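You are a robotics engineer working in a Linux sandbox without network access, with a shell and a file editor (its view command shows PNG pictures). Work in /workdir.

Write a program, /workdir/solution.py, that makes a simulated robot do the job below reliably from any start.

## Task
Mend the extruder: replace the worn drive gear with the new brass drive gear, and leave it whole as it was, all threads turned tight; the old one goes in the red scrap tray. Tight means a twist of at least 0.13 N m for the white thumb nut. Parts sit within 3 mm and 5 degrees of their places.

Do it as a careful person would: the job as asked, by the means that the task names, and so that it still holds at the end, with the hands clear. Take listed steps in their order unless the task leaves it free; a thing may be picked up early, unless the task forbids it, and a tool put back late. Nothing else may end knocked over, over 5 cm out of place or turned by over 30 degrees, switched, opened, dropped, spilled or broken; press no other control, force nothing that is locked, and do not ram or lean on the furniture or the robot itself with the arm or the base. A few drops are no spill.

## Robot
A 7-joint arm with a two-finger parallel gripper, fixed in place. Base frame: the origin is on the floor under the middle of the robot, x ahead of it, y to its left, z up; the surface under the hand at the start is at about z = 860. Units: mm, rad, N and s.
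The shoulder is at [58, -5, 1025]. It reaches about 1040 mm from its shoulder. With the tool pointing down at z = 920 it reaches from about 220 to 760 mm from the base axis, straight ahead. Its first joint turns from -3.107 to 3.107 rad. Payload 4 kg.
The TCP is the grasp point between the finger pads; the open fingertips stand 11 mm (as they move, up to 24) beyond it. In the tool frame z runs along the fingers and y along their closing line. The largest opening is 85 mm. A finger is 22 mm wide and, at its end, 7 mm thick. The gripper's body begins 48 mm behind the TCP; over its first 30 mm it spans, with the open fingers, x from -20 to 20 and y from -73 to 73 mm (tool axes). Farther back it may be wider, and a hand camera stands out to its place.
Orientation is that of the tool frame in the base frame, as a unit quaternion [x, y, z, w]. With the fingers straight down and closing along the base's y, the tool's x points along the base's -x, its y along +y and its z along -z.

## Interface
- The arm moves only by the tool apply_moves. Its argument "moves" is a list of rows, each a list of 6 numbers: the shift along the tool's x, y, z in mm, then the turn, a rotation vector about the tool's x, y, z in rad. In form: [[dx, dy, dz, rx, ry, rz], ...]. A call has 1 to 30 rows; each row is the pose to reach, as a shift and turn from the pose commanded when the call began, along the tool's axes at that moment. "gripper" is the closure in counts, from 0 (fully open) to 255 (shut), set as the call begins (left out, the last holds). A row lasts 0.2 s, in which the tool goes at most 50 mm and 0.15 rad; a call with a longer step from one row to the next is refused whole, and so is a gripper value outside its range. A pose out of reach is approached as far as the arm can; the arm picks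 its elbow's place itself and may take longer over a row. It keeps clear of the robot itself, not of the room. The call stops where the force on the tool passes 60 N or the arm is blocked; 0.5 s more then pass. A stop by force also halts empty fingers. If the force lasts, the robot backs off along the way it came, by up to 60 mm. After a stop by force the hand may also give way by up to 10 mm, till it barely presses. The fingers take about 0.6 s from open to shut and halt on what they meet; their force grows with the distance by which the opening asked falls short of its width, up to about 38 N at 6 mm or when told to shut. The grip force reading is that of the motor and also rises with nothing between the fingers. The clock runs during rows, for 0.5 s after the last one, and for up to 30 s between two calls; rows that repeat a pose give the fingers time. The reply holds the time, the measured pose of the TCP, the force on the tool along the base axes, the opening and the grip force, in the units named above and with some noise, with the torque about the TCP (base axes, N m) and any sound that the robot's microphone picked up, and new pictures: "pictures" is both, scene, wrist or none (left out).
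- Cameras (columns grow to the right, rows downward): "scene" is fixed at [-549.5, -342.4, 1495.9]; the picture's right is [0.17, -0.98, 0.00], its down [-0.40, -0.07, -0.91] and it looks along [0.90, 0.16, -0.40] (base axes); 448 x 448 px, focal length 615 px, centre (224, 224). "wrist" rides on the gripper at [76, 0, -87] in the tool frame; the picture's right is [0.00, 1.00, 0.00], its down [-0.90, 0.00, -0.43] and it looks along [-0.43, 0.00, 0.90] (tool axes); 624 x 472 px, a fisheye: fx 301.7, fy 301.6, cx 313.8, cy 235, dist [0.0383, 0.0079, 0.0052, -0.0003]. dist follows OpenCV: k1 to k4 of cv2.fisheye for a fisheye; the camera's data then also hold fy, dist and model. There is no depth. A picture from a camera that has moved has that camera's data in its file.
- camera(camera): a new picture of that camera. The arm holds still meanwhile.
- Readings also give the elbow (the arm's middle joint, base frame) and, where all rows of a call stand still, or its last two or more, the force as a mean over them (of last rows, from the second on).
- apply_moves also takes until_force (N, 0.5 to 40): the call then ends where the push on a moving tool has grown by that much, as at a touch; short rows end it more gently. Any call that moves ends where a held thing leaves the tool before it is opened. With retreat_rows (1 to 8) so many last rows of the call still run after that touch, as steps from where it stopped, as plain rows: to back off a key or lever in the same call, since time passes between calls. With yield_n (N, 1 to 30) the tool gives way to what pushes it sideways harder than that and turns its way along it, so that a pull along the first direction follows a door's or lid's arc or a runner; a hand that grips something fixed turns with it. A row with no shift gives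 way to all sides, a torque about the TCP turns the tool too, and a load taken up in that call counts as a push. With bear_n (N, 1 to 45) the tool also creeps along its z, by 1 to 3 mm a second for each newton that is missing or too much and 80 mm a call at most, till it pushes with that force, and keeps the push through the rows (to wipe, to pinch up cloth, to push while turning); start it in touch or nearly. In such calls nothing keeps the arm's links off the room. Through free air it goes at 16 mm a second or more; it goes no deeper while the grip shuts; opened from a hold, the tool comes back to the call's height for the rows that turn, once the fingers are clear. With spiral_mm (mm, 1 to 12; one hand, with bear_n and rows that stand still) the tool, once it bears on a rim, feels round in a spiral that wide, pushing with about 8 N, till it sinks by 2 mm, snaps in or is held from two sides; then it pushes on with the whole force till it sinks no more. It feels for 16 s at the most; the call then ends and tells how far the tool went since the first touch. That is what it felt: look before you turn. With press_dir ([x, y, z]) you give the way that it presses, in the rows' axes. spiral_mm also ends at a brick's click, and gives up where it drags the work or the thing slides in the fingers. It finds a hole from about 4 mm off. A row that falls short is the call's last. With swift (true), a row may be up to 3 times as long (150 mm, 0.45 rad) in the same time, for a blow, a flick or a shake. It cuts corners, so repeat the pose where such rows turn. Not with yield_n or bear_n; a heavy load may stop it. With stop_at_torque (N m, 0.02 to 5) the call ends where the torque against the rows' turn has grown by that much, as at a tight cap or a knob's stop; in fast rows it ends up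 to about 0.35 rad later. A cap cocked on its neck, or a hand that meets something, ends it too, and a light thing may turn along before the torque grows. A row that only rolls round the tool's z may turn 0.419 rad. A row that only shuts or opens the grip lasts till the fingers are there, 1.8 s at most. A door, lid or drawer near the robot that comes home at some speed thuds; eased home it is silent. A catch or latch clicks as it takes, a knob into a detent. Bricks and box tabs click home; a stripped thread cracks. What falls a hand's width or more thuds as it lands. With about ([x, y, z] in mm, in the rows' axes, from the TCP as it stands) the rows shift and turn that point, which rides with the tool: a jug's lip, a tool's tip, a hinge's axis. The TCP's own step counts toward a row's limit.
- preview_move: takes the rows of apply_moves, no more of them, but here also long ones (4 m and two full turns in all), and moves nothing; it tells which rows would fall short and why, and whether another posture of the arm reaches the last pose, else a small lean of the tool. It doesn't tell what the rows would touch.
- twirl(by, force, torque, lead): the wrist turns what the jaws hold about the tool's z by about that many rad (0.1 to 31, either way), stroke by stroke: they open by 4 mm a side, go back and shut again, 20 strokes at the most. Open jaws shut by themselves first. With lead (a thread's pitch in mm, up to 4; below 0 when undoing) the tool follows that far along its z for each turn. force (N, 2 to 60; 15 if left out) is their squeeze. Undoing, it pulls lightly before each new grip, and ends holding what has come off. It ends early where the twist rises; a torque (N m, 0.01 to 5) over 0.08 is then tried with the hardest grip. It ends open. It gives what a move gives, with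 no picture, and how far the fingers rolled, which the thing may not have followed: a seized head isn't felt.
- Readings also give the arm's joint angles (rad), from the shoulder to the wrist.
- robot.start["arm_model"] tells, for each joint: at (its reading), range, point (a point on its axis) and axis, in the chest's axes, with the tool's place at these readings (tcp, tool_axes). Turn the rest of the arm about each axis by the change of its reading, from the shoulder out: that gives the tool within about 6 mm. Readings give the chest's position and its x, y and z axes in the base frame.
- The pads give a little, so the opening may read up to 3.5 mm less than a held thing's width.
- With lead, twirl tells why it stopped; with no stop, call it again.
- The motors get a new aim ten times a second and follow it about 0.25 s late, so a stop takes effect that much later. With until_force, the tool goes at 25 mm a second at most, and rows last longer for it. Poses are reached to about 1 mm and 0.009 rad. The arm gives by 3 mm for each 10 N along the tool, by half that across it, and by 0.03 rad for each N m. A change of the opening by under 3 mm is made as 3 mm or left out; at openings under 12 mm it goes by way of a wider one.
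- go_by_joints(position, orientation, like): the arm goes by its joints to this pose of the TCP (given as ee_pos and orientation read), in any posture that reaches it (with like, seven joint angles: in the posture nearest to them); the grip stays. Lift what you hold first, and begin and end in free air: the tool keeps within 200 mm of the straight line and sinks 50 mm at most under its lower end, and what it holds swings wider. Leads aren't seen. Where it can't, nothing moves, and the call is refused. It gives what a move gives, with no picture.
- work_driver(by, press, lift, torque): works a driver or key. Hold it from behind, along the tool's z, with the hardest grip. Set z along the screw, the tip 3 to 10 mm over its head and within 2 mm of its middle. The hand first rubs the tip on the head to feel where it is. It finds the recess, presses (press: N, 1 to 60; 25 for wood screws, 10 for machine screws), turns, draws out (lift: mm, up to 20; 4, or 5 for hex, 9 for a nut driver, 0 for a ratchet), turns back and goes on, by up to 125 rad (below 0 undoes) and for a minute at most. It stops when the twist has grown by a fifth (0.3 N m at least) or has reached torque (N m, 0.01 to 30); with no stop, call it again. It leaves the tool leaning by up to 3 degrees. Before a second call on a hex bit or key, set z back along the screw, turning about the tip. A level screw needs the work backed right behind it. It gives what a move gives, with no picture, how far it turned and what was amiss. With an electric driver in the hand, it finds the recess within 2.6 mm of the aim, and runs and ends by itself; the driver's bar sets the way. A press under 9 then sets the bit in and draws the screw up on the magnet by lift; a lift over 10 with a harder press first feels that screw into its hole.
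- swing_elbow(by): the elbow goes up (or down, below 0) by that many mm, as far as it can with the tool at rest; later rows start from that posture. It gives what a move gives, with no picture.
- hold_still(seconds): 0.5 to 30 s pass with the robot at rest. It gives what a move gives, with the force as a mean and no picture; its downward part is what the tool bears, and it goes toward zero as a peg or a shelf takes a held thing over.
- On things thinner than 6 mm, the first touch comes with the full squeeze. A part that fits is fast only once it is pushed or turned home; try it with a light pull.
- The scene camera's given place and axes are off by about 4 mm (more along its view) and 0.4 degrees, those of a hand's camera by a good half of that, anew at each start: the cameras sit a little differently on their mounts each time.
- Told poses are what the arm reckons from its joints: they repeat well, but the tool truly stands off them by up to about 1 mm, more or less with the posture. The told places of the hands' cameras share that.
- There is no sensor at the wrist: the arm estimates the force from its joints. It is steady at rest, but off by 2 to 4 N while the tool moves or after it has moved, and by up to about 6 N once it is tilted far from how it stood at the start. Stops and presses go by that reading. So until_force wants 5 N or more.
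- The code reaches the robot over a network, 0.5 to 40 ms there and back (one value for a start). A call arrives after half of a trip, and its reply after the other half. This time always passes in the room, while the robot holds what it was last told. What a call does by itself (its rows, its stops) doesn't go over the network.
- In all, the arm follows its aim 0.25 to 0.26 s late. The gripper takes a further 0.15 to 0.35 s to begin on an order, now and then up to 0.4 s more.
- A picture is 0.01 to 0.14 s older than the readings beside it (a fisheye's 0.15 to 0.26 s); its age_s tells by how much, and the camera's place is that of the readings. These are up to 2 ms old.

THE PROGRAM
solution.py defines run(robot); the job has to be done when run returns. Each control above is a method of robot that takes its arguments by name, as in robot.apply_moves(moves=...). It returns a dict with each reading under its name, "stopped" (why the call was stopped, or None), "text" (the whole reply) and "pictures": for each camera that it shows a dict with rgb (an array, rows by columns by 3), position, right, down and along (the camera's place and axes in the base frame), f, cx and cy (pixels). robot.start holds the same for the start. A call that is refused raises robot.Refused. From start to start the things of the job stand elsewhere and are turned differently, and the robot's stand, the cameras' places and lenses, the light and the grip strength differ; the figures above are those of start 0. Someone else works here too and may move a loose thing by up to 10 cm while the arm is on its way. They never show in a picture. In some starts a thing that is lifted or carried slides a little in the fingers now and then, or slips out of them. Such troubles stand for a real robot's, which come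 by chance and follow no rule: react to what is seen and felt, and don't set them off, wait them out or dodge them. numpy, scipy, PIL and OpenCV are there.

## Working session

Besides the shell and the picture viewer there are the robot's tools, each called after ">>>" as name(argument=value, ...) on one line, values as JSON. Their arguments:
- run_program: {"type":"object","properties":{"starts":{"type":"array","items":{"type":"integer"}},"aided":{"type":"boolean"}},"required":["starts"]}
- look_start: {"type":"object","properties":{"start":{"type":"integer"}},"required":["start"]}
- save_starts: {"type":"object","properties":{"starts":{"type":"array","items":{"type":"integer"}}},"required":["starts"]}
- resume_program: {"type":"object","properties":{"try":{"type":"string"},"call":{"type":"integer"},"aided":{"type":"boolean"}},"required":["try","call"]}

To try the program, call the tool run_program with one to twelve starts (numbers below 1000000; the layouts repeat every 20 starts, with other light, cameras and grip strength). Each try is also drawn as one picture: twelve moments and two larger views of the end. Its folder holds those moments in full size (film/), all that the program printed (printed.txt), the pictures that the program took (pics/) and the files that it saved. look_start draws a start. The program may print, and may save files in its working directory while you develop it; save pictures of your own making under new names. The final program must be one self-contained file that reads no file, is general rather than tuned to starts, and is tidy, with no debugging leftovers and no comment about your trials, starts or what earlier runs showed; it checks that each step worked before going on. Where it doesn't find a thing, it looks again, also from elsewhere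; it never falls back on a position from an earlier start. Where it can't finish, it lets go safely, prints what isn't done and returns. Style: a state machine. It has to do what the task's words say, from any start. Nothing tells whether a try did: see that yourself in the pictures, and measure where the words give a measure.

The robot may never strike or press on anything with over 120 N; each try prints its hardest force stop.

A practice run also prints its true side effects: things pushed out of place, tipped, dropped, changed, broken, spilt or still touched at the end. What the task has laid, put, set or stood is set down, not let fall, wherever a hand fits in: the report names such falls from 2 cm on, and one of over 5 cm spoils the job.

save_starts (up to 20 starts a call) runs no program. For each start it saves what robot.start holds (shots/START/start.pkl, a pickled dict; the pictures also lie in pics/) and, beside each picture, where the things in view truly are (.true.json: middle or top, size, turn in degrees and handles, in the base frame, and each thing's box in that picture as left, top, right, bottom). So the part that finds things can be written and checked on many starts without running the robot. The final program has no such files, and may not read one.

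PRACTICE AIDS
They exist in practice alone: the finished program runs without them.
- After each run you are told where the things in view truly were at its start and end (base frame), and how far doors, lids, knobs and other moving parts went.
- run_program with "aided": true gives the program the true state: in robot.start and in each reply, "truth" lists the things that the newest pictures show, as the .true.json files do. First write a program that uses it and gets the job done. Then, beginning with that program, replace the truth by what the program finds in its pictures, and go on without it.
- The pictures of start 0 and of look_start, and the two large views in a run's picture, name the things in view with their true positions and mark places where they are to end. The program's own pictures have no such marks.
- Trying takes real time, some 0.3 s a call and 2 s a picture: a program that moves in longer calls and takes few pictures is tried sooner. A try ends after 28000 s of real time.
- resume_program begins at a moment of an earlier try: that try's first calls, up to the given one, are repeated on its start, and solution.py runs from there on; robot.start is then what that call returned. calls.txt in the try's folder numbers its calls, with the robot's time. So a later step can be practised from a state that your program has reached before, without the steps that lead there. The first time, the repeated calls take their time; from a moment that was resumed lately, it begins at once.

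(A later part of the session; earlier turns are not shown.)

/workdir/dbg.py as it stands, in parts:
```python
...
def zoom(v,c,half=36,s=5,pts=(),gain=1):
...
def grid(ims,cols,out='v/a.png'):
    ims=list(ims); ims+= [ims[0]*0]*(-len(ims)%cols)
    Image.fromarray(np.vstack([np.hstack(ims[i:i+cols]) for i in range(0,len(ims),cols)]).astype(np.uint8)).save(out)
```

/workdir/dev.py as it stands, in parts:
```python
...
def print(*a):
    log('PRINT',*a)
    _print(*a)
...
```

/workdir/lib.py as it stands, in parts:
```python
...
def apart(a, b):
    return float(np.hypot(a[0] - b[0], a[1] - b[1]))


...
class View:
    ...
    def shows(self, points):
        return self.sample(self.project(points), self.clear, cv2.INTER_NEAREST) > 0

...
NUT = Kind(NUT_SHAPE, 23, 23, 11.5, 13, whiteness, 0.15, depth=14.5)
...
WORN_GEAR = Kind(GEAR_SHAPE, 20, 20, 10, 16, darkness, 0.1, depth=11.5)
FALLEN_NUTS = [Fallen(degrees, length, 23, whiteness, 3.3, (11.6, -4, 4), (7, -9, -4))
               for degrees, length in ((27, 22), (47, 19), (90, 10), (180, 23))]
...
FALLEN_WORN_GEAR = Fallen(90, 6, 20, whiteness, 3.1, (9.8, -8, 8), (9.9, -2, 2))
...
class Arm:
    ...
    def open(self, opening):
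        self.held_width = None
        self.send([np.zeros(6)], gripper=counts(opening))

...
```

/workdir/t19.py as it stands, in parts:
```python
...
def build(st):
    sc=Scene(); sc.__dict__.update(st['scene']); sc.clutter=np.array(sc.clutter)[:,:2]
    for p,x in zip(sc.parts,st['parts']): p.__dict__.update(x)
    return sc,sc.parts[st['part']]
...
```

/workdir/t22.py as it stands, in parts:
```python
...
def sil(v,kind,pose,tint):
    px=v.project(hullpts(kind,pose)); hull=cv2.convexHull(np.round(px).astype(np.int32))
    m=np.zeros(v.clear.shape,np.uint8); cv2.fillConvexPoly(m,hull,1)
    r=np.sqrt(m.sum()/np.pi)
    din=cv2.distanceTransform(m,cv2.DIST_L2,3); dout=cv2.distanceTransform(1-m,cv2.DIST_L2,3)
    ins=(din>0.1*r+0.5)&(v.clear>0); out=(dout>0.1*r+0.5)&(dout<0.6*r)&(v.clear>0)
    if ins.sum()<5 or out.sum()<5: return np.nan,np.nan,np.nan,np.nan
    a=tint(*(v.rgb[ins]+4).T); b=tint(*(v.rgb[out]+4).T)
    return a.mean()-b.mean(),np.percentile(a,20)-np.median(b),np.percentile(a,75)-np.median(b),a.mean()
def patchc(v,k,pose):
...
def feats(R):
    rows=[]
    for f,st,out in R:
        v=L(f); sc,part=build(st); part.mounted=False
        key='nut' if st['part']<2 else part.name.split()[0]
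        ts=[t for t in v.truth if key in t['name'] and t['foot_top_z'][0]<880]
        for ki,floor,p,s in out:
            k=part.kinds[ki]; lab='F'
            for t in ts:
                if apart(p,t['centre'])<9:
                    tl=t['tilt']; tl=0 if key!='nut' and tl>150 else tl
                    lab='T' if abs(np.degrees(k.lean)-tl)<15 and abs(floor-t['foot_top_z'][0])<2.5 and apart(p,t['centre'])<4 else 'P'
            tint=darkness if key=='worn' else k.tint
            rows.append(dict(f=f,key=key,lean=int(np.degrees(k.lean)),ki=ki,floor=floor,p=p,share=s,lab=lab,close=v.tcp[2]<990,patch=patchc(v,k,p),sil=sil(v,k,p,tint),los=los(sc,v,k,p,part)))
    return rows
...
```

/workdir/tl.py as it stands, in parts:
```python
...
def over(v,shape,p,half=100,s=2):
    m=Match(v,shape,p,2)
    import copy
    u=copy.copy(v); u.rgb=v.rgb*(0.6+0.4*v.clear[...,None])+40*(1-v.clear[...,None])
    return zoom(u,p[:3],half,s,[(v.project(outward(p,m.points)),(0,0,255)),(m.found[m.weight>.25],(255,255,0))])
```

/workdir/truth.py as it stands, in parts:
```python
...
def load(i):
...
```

```bash
cd /workdir && cat > t24.py <<'E'
from t22 import *
rows=pickle.load(open('c1f.pkl','rb'))
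sel=[r for r in rows if r['lab']=='F' and r['los'] and r['lean'] and r['key']=='nut' and r['share']>0.6 and r['sil'][0]>0.3]
sel.sort(key=lambda r:-r['share']); print(len(sel))
sel=sel[:28]
sel+=[r for r in rows if r['lab']=='T' and r['lean'] and r['key']=='nut' and (r['share']<0.62 or r['sil'][0]<0.3)][:7]
sel+=[r for r in rows if r['lab']=='F' and r['los'] and r['key']=='worn' and r['share']>0.55 and r['sil'][0]>0.1][:14]
ims=[]
for r in sel:
    v=L(r['f']); k={'nut':[NUT,*FALLEN_NUTS],'worn':[WORN_GEAR,FALLEN_WORN_GEAR]}[r['key']][r['ki']]
    im=over(v,k.shape,r['p'],50,2).copy()
    cv2.putText(im,'%s %d f%d %.2f %.2f'%(r['lab'],r['lean'],r['floor'],r['share'],r['sil'][0]),(2,14),0,0.45,(255,0,0),1)
    cv2.putText(im,r['f'][5:-4],(2,192),0,0.45,(255,0,0),1)
    ims.append(im)
grid(ims,7)
E
python3 t24.py
```

```text
60
```

View /workdir/v/a.png

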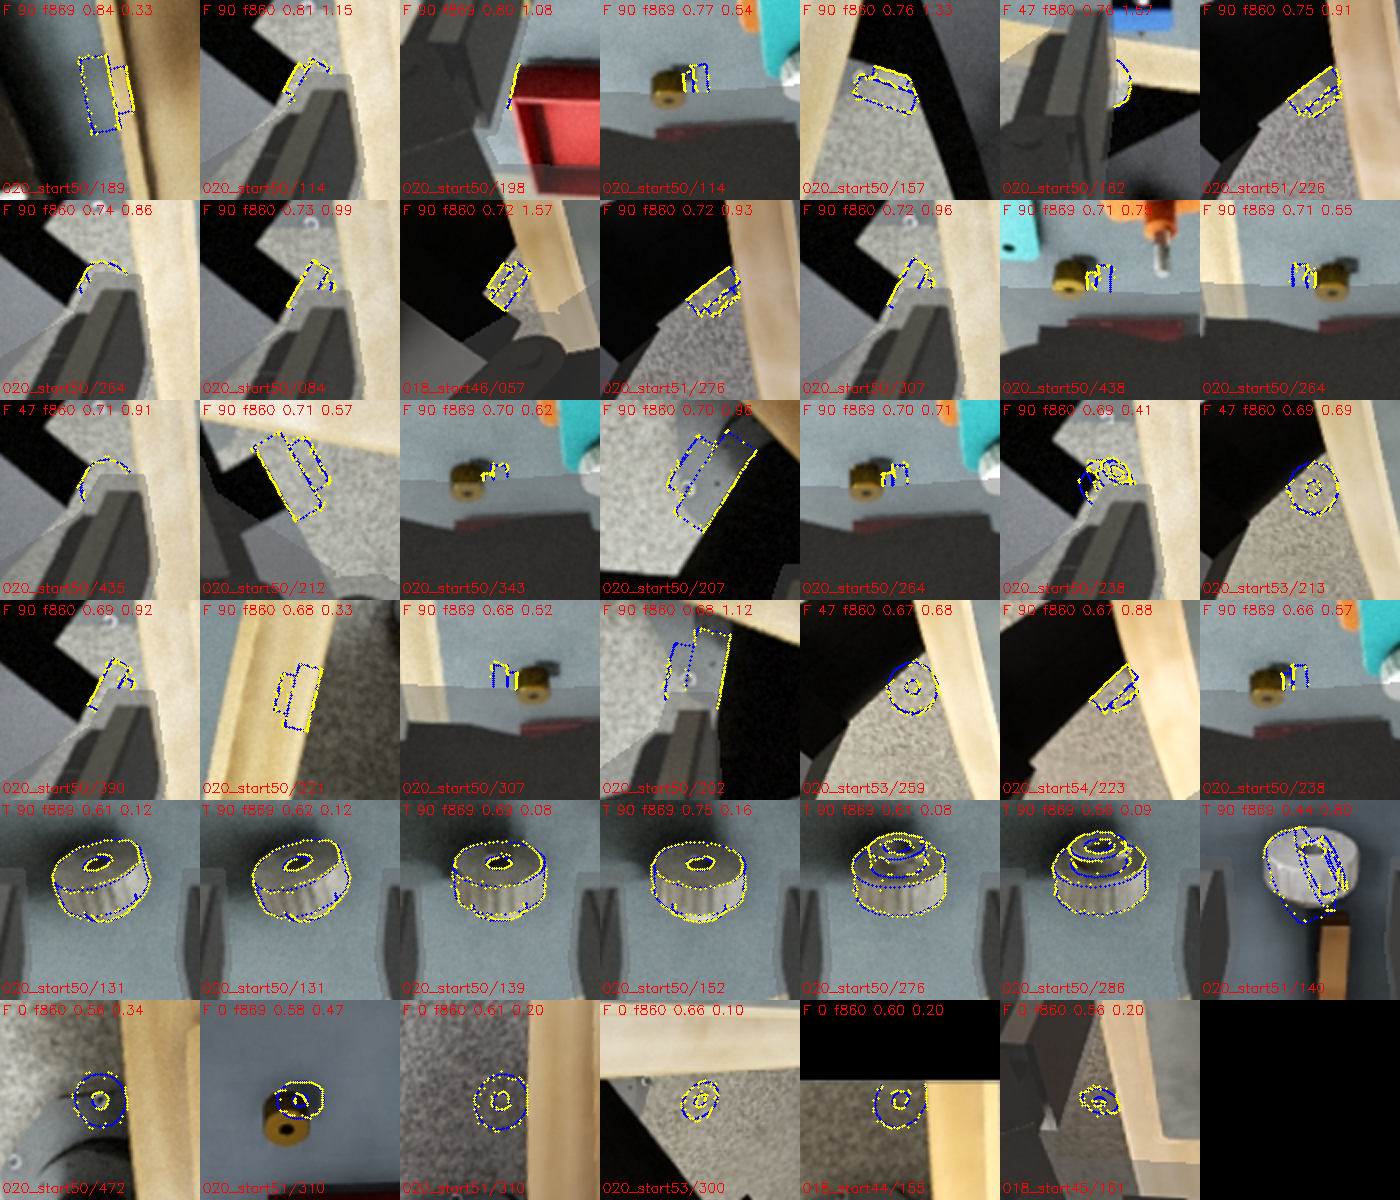

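```bash
cd /workdir && sed -i 's/np.percentile(a,75)-np.median(b),a.mean()/np.percentile(a,80)-np.median(b),(m\&v.clear).sum()\/m.sum()/' t22.py && OMP_NUM_THREADS=1 python3 t22.py c1.pkl && cat > t23.py <<'E'
from t22 import *
rows=pickle.load(open('c1f.pkl','rb'))
from collections import defaultdict
G=defaultdict(list)
for r in rows:
    if r['lab']=='T' or (r['los'] and r['sil'][3]>0.75 and r['share']>0.5 and (r['floor']==869 or not r['lean'] or r['key']=='brass')): G[r['key'],r['lean'],r['lab']].append(r)
q=lambda x:np.nanpercentile(x,[0,10,50,90,100]).round(2)
for k in sorted(G):
    g=G[k]
    print(k,len(g),'share',q([r['share'] for r in g]),'p80',q([r['sil'][2] for r in g]),'vis',q([r['sil'][3] for r in g]))
for k in sorted(G):
  if k[2]=='F':
    for r in G[k]:
        if r['sil'][2]>0.25 and r['share']>0.52: print(k,r['f'][5:],r['floor'],round(r['share'],2),np.round(r['sil'],2))
E
python3 t23.py
```

```text
1902
('brass', 0, 'F') 1 share [0.51 0.51 0.51 0.51 0.51] p80 [0.93 0.93 0.93 0.93 0.93] vis [0.91 0.91 0.91 0.91 0.91]
('brass', 0, 'P') 11 share [0.51 0.51 0.54 0.57 0.64] p80 [1. 1. 1. 1. 1.] vis [1. 1. 1. 1. 1.]
('brass', 0, 'T') 68 share [0.75 0.84 0.99 1.   1.  ] p80 [0.35 0.89 1.   1.   1.  ] vis [1. 1. 1. 1. 1.]
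('brass', 90, 'F') 9 share [0.51 0.51 0.54 0.57 0.58] p80 [0.1  0.22 0.54 1.   1.  ] vis [1. 1. 1. 1. 1.]
('brass', 90, 'P') 58 share [0.5  0.51 0.54 0.59 0.86] p80 [0.54 1.   1.   1.   1.  ] vis [0.93 1.   1.   1.   1.  ]
('brass', 90, 'T') 11 share [0.47 0.58 0.75 0.86 0.86] p80 [1. 1. 1. 1. 1.] vis [1. 1. 1. 1. 1.]
('nut', 0, 'F') 1 share [0.55 0.55 0.55 0.55 0.55] p80 [0.19 0.19 0.19 0.19 0.19] vis [0.94 0.94 0.94 0.94 0.94]
('nut', 0, 'P') 20 share [0.51 0.54 0.58 0.72 0.73] p80 [0.67 0.68 0.76 1.08 1.13] vis [1. 1. 1. 1. 1.]
('nut', 0, 'T') 68 share [0.79 0.84 0.9  0.98 0.99] p80 [0.61 0.69 0.78 1.17 1.27] vis [1. 1. 1. 1. 1.]
('nut', 27, 'F') 2 share [0.56 0.56 0.56 0.56 0.56] p80 [-0.04  0.02  0.29  0.55  0.62] vis [0.8  0.82 0.9  0.98 1.  ]
('nut', 27, 'P') 102 share [0.52 0.54 0.62 0.85 0.94] p80 [0.11 0.63 0.77 1.13 1.4 ] vis [1. 1. 1. 1. 1.]
('nut', 27, 'T') 3 share [0.75 0.78 0.89 0.91 0.92] p80 [1.02 1.04 1.11 1.11 1.11] vis [1. 1. 1. 1. 1.]
('nut', 47, 'F') 5 share [0.51 0.51 0.53 0.57 0.58] p80 [-0.    0.06  0.17  0.44  0.62] vis [0.8  0.81 0.95 1.   1.  ]
('nut', 47, 'P') 94 share [0.5  0.52 0.59 0.78 0.85] p80 [0.08 0.62 0.8  1.15 1.45] vis [1. 1. 1. 1. 1.]
('nut', 90, 'F') 11 share [0.51 0.51 0.57 0.81 0.84] p80 [-0.6   0.1   0.43  0.74  0.82] vis [0.78 0.81 1.   1.   1.  ]
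('nut', 90, 'P') 14 share [0.51 0.51 0.52 0.56 0.58] p80 [0.55 0.55 0.67 1.   1.17] vis [1. 1. 1. 1. 1.]
('nut', 90, 'T') 25 share [0.44 0.61 0.75 0.85 0.86] p80 [0.07 0.16 0.81 0.98 1.14] vis [1. 1. 1. 1. 1.]
('nut', 180, 'F') 1 share [0.56 0.56 0.56 0.56 0.56] p80 [0.66 0.66 0.66 0.66 0.66] vis [1. 1. 1. 1. 1.]
('nut', 180, 'P') 1 share [0.5 0.5 0.5 0.5 0.5] p80 [0.77 0.77 0.77 0.77 0.77] vis [1. 1. 1. 1. 1.]
('nut', 180, 'T') 16 share [0.65 0.69 0.74 0.76 0.85] p80 [0.67 0.68 0.72 0.97 1.  ] vis [1. 1. 1. 1. 1.]
('worn', 0, 'F') 17 share [0.51 0.52 0.54 0.63 0.68] p80 [0.1  0.11 0.23 0.89 1.38] vis [0.95 1.   1.   1.   1.  ]
('worn', 0, 'P') 5 share [0.51 0.51 0.53 0.53 0.53] p80 [1.   1.32 2.32 2.59 2.63] vis [1. 1. 1. 1. 1.]
('worn', 0, 'T') 17 share [0.82 0.82 0.86 0.94 0.94] p80 [0.5  0.6  1.32 1.87 2.39] vis [1. 1. 1. 1. 1.]
('worn', 90, 'F') 2 share [0.5  0.5  0.51 0.52 0.52] p80 [-0.01  0.02  0.15  0.28  0.31] vis [0.97 0.98 0.99 1.   1.  ]
('worn', 90, 'T') 14 share [0.66 0.71 0.78 0.89 0.95] p80 [0.93 0.96 1.47 2.39 2.63] vis [1. 1. 1. 1. 1.]
('brass', 90, 'F') 020_start51/364.pkl 869.0 0.54 [0.45 0.08 1.   1.  ]
('brass', 90, 'F') 020_start53/368.pkl 923.0 0.55 [0.28 0.01 0.54 1.  ]
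('brass', 90, 'F') 020_start53/392.pkl 923.0 0.56 [0.27 0.02 0.5  1.  ]
('brass', 90, 'F') 020_start54/356.pkl 869.0 0.58 [0.5 0.  1.  1. ]
('brass', 90, 'F') 020_start54/408.pkl 869.0 0.52 [0.47 0.   1.   1.  ]
('nut', 27, 'F') 020_start50/176.pkl 869.0 0.56 [ 0.07 -0.6   0.62  1.  ]
('nut', 90, 'F') 020_start50/189.pkl 869.0 0.81 [0.23 0.06 0.28 1.  ]
('nut', 90, 'F') 020_start50/189.pkl 869.0 0.84 [0.33 0.2  0.43 1.  ]
('nut', 90, 'F') 020_start50/221.pkl 869.0 0.64 [0.33 0.01 0.82 0.85]
('nut', 90, 'F') 020_start53/259.pkl 869.0 0.58 [0.91 0.05 0.63 1.  ]
('nut', 90, 'F') 020_start54/220.pkl 869.0 0.57 [0.65 0.12 0.68 1.  ]
('nut', 180, 'F') 020_start50/221.pkl 869.0 0.56 [0.34 0.12 0.66 1.  ]
('worn', 0, 'F') 020_start50/472.pkl 860.0 0.56 [0.34 0.2  0.71 1.  ]
('worn', 0, 'F') 020_start51/310.pkl 869.0 0.58 [0.47 0.07 1.15 1.  ]
('worn', 0, 'F') 020_start53/269.pkl 860.0 0.54 [ 0.17 -0.13  0.59  1.  ]
('worn', 0, 'F') 018_start45/161.pkl 860.0 0.54 [0.25 0.09 0.33 1.  ]
('worn', 0, 'F') 018_start45/169.pkl 860.0 0.54 [0.25 0.01 0.45 1.  ]
```

```bash
cd /workdir && cat > t25.py <<'E'
from t22 import *
from collections import defaultdict
rows=pickle.load(open('c1f.pkl','rb')); R=pickle.load(open('c1.pkl','rb'))
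by=defaultdict(list)
for r in rows: by[r['f']].append(r)
info={}
for f,st,out in R:
    v=L(f); sc,part=build(st); key='nut' if st['part']<2 else part.name.split()[0]
    ts=[t for t in v.truth if key in t['name'] and t['foot_top_z'][0]<880 and not any(p is not part and p.pose is not None and apart(p.pose,t['centre'])<8 for p in sc.parts)]
    t=ts[0] if ts else None; close=v.tcp[2]<990
    inview=t is not None and v.shows(np.array([t['centre']],float))[0] and apart(t['centre'],v.tcp)<(40 if close else 150)
    info[f]=(key,close,t,inview)
def ev(rule,verbose=False):
    C=Counter()
    for f,(key,close,t,inview) in info.items():
        best=None;b=0
        G=defaultdict(list)
        for r in by[f]:
            if rule(r): G[r['ki'],(869,860,873,881,923,949).index(r['floor'])].append(r)
        for k in sorted(G):
            r=max(G[k],key=lambda r:r['share'])
            if r['share']>b+0.04: best,b=r,r['share']
            if b>0.8: break
        res=('MISS' if inview else 'none') if best is None else best['lab']
        C[res]+=1
        if verbose and res in('F','P','MISS'): print(f[5:],key,'close' if close else 'far',t and t['tilt'],res,best and (best['lean'],best['floor'],round(best['share'],2),np.round(best['sil'],2)))
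    print(dict(C))
def mk(vis,floors,fs=0.6,fc=0.55,us=0.7):
    def rule(r):
        if not r['los'] or not r['sil'][3]>vis: return False
        if not r['lean']: return r['share']>us and r['sil'][2]>0.28
        if r['key']=='nut' and r['floor'] not in floors: return False
        return r['share']>(0.45 if r['key']=='brass' else fs) and r['sil'][2]>fc
    return rule
ALLF=(869,860,873,881,923,949)
ev(mk(0,ALLF)); ev(mk(0.75,ALLF)); ev(mk(0,(869,873,881,923,949))); ev(mk(0.75,(869,873,881,923,949))); ev(mk(0,(869,))); ev(mk(0.9,(869,873,881,923,949)),True)
E
python3 t25.py
```

```text
{'T': 159, 'P': 13, 'MISS': 18, 'F': 8, 'none': 16}
{'T': 159, 'P': 13, 'MISS': 18, 'F': 7, 'none': 17}
{'T': 159, 'P': 14, 'MISS': 18, 'none': 20, 'F': 3}
{'T': 159, 'P': 14, 'MISS': 18, 'none': 20, 'F': 3}
{'T': 159, 'P': 14, 'MISS': 19, 'none': 20, 'F': 2}
020_start50/088.pkl nut close 180 P (27, 869.0, 0.66, array([0.78, 0.66, 0.78, 1.  ]))
020_start50/114.pkl nut far 90 MISS None
020_start50/127.pkl nut far 90 P (47, 869.0, 0.7, array([1.02, 0.89, 1.14, 1.  ]))
020_start50/131.pkl nut close 90 MISS None
020_start50/139.pkl nut close 90 MISS None
020_start50/152.pkl nut close 90 MISS None
020_start50/157.pkl nut far 90 MISS None
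020_start50/162.pkl nut far 90 F (47, 873.0, 0.62, array([1.01, 0.64, 0.84, 1.  ]))
020_start50/172.pkl nut far 90 MISS None
020_start50/176.pkl nut far 90 MISS None
020_start50/185.pkl nut far 90 MISS None
020_start50/198.pkl nut far 90 F (47, 873.0, 0.6, array([0.76, 0.77, 1.45, 1.  ]))
020_start50/264.pkl nut far 90 MISS None
020_start50/276.pkl nut close 90 MISS None
020_start50/281.pkl nut far 90 P (47, 869.0, 0.6, array([ 0.54, -0.06,  0.74,  1.  ]))
020_start50/286.pkl nut close 90 MISS None
020_start50/315.pkl nut far 180 P (27, 869.0, 0.82, array([0.82, 0.79, 0.93, 1.  ]))
020_start50/319.pkl nut close 180 P (0, 869.0, 0.73, array([0.37, 0.05, 0.7 , 1.  ]))
020_start51/404.pkl brass far 90 P (90, 869.0, 0.59, array([0.9, 1. , 1. , 1. ]))
020_start51/408.pkl brass close 90 P (90, 869.0, 0.66, array([0.95, 1.  , 1.  , 1.  ]))
020_start53/084.pkl nut far 90 MISS None
020_start53/088.pkl nut far 90 P (27, 869.0, 0.66, array([ 0.34, -0.38,  0.69,  1.  ]))
020_start53/098.pkl nut far 90 MISS None
020_start53/102.pkl nut close 90 MISS None
020_start53/348.pkl brass far 90 P (90, 869.0, 0.73, array([0.94, 1.  , 1.  , 1.  ]))
020_start53/353.pkl brass close 90 P (90, 869.0, 0.86, array([0.76, 0.46, 1.  , 1.  ]))
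020_start54/112.pkl nut far 90 MISS None
020_start54/294.pkl brass close 0 P (90, 869.0, 0.54, array([0.53, 0.67, 1.  , 0.93]))
018_start44/144.pkl worn far 180 MISS None
018_start44/166.pkl worn far 180 MISS None
018_start45/061.pkl nut far 39 P (47, 869.0, 0.83, array([0.87, 0.55, 0.91, 1.  ]))
018_start45/065.pkl nut close 39 P (27, 869.0, 0.94, array([0.91, 1.01, 1.15, 1.  ]))
018_start45/070.pkl nut close 39 P (27, 869.0, 0.9, array([0.9 , 1.04, 1.11, 1.  ]))
018_start48/159.pkl worn far 180 MISS None
{'T': 160, 'P': 14, 'MISS': 18, 'none': 20, 'F': 2}
```

```bash
cd /workdir && cat > t26.py <<'E'
from t22 import *
rows=pickle.load(open('c1f.pkl','rb'))
fs='020_start50/114 020_start50/127 020_start50/157 020_start50/264 020_start53/084 020_start53/098 020_start53/102 020_start54/112 018_start44/144 018_start44/166 018_start48/159 020_start54/294 020_start50/319 020_start50/088 020_start51/408'.split()
ims=[]
for f in fs:
    v=L('runs/'+f+'.pkl'); rr=[r for r in rows if r['f']=='runs/'+f+'.pkl']
    key='nut' if not rr else rr[0]['key']
    if f.startswith('018'): key='worn'
    t=[t for t in v.truth if key in t['name'] and t['foot_top_z'][0]<880][0]
    print(f,t['tilt'],t['centre'],[(r['lean'],r['lab'],round(r['share'],2),round(r['sil'][2],2)) for r in rr if r['lab']!='F'])
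    ims.append(zoom(v,np.array(t['centre']),60,2))
grid(ims,5)
E
python3 t26.py
```

```text
020_start50/114 90 [419.0, -129.0, 881.0] []
020_start50/127 90 [419.0, -129.0, 881.0] [(0, 'P', 0.44, np.float32(1.13)), (27, 'P', 0.58, np.float32(1.16)), (47, 'P', 0.7, np.float32(1.14)), (90, 'T', 0.63, np.float32(1.14)), (180, 'P', 0.44, np.float32(1.1))]
020_start50/157 90 [419.0, -129.0, 881.0] [(0, 'P', 0.4, np.float32(0.78)), (27, 'P', 0.59, np.float32(0.78)), (47, 'P', 0.55, np.float32(0.77))]
020_start50/264 90 [426.0, -129.0, 880.0] []
020_start53/084 90 [555.0, -231.0, 881.0] []
020_start53/098 90 [555.0, -231.0, 881.0] [(27, 'P', 0.48, np.float32(0.65)), (47, 'P', 0.51, np.float32(0.65))]
020_start53/102 90 [555.0, -231.0, 881.0] [(27, 'P', 0.61, np.float32(0.54)), (47, 'P', 0.6, np.float32(0.53)), (47, 'P', 0.5, np.float32(0.57)), (90, 'P', 0.58, np.float32(0.55)), (90, 'P', 0.57, np.float32(0.55)), (180, 'P', 0.46, np.float32(0.46)), (180, 'P', 0.42, np.float32(0.56))]
020_start54/112 90 [650.0, -217.0, 881.0] []
018_start44/144 180 [498.0, -317.0, 877.0] [(0, 'P', 0.43, np.float32(0.97))]
018_start44/166 180 [498.0, -317.0, 877.0] []
018_start48/159 180 [651.0, 37.0, 877.0] []
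020_start54/294 0 [455.0, -382.0, 877.0] [(90, 'P', 0.4, np.float32(1.0)), (90, 'P', 0.46, np.float32(1.0)), (90, 'P', 0.54, np.float32(1.0))]
020_start50/319 180 [421.0, -129.0, 875.0] [(0, 'P', 0.7, np.float32(0.69)), (0, 'P', 0.73, np.float32(0.7)), (27, 'P', 0.72, np.float32(0.71)), (27, 'P', 0.75, np.float32(0.71)), (47, 'P', 0.68, np.float32(0.68)), (47, 'P', 0.67, np.float32(0.68)), (90, 'P', 0.54, np.float32(0.63)), (90, 'P', 0.52, np.float32(0.7)), (90, 'P', 0.49, np.float32(0.67)), (180, 'T', 0.74, np.float32(0.71)), (180, 'T', 0.75, np.float32(0.71))]
020_start50/088 180 [419.0, -113.0, 875.0] [(0, 'P', 0.63, np.float32(0.76)), (0, 'P', 0.62, np.float32(0.76)), (27, 'P', 0.66, np.float32(0.78)), (27, 'P', 0.63, np.float32(0.78)), (47, 'P', 0.61, np.float32(0.78)), (47, 'P', 0.62, np.float32(0.78)), (90, 'P', 0.47, np.float32(0.81)), (180, 'T', 0.68, np.float32(0.78)), (180, 'T', 0.65, np.float32(0.78))]
020_start51/408 90 [479.0, -204.0, 879.0] [(0, 'P', 0.5, np.float32(1.0)), (0, 'P', 0.54, np.float32(1.0)), (90, 'P', 0.66, np.float32(1.0)), (90, 'P', 0.66, np.float32(1.0))]
```

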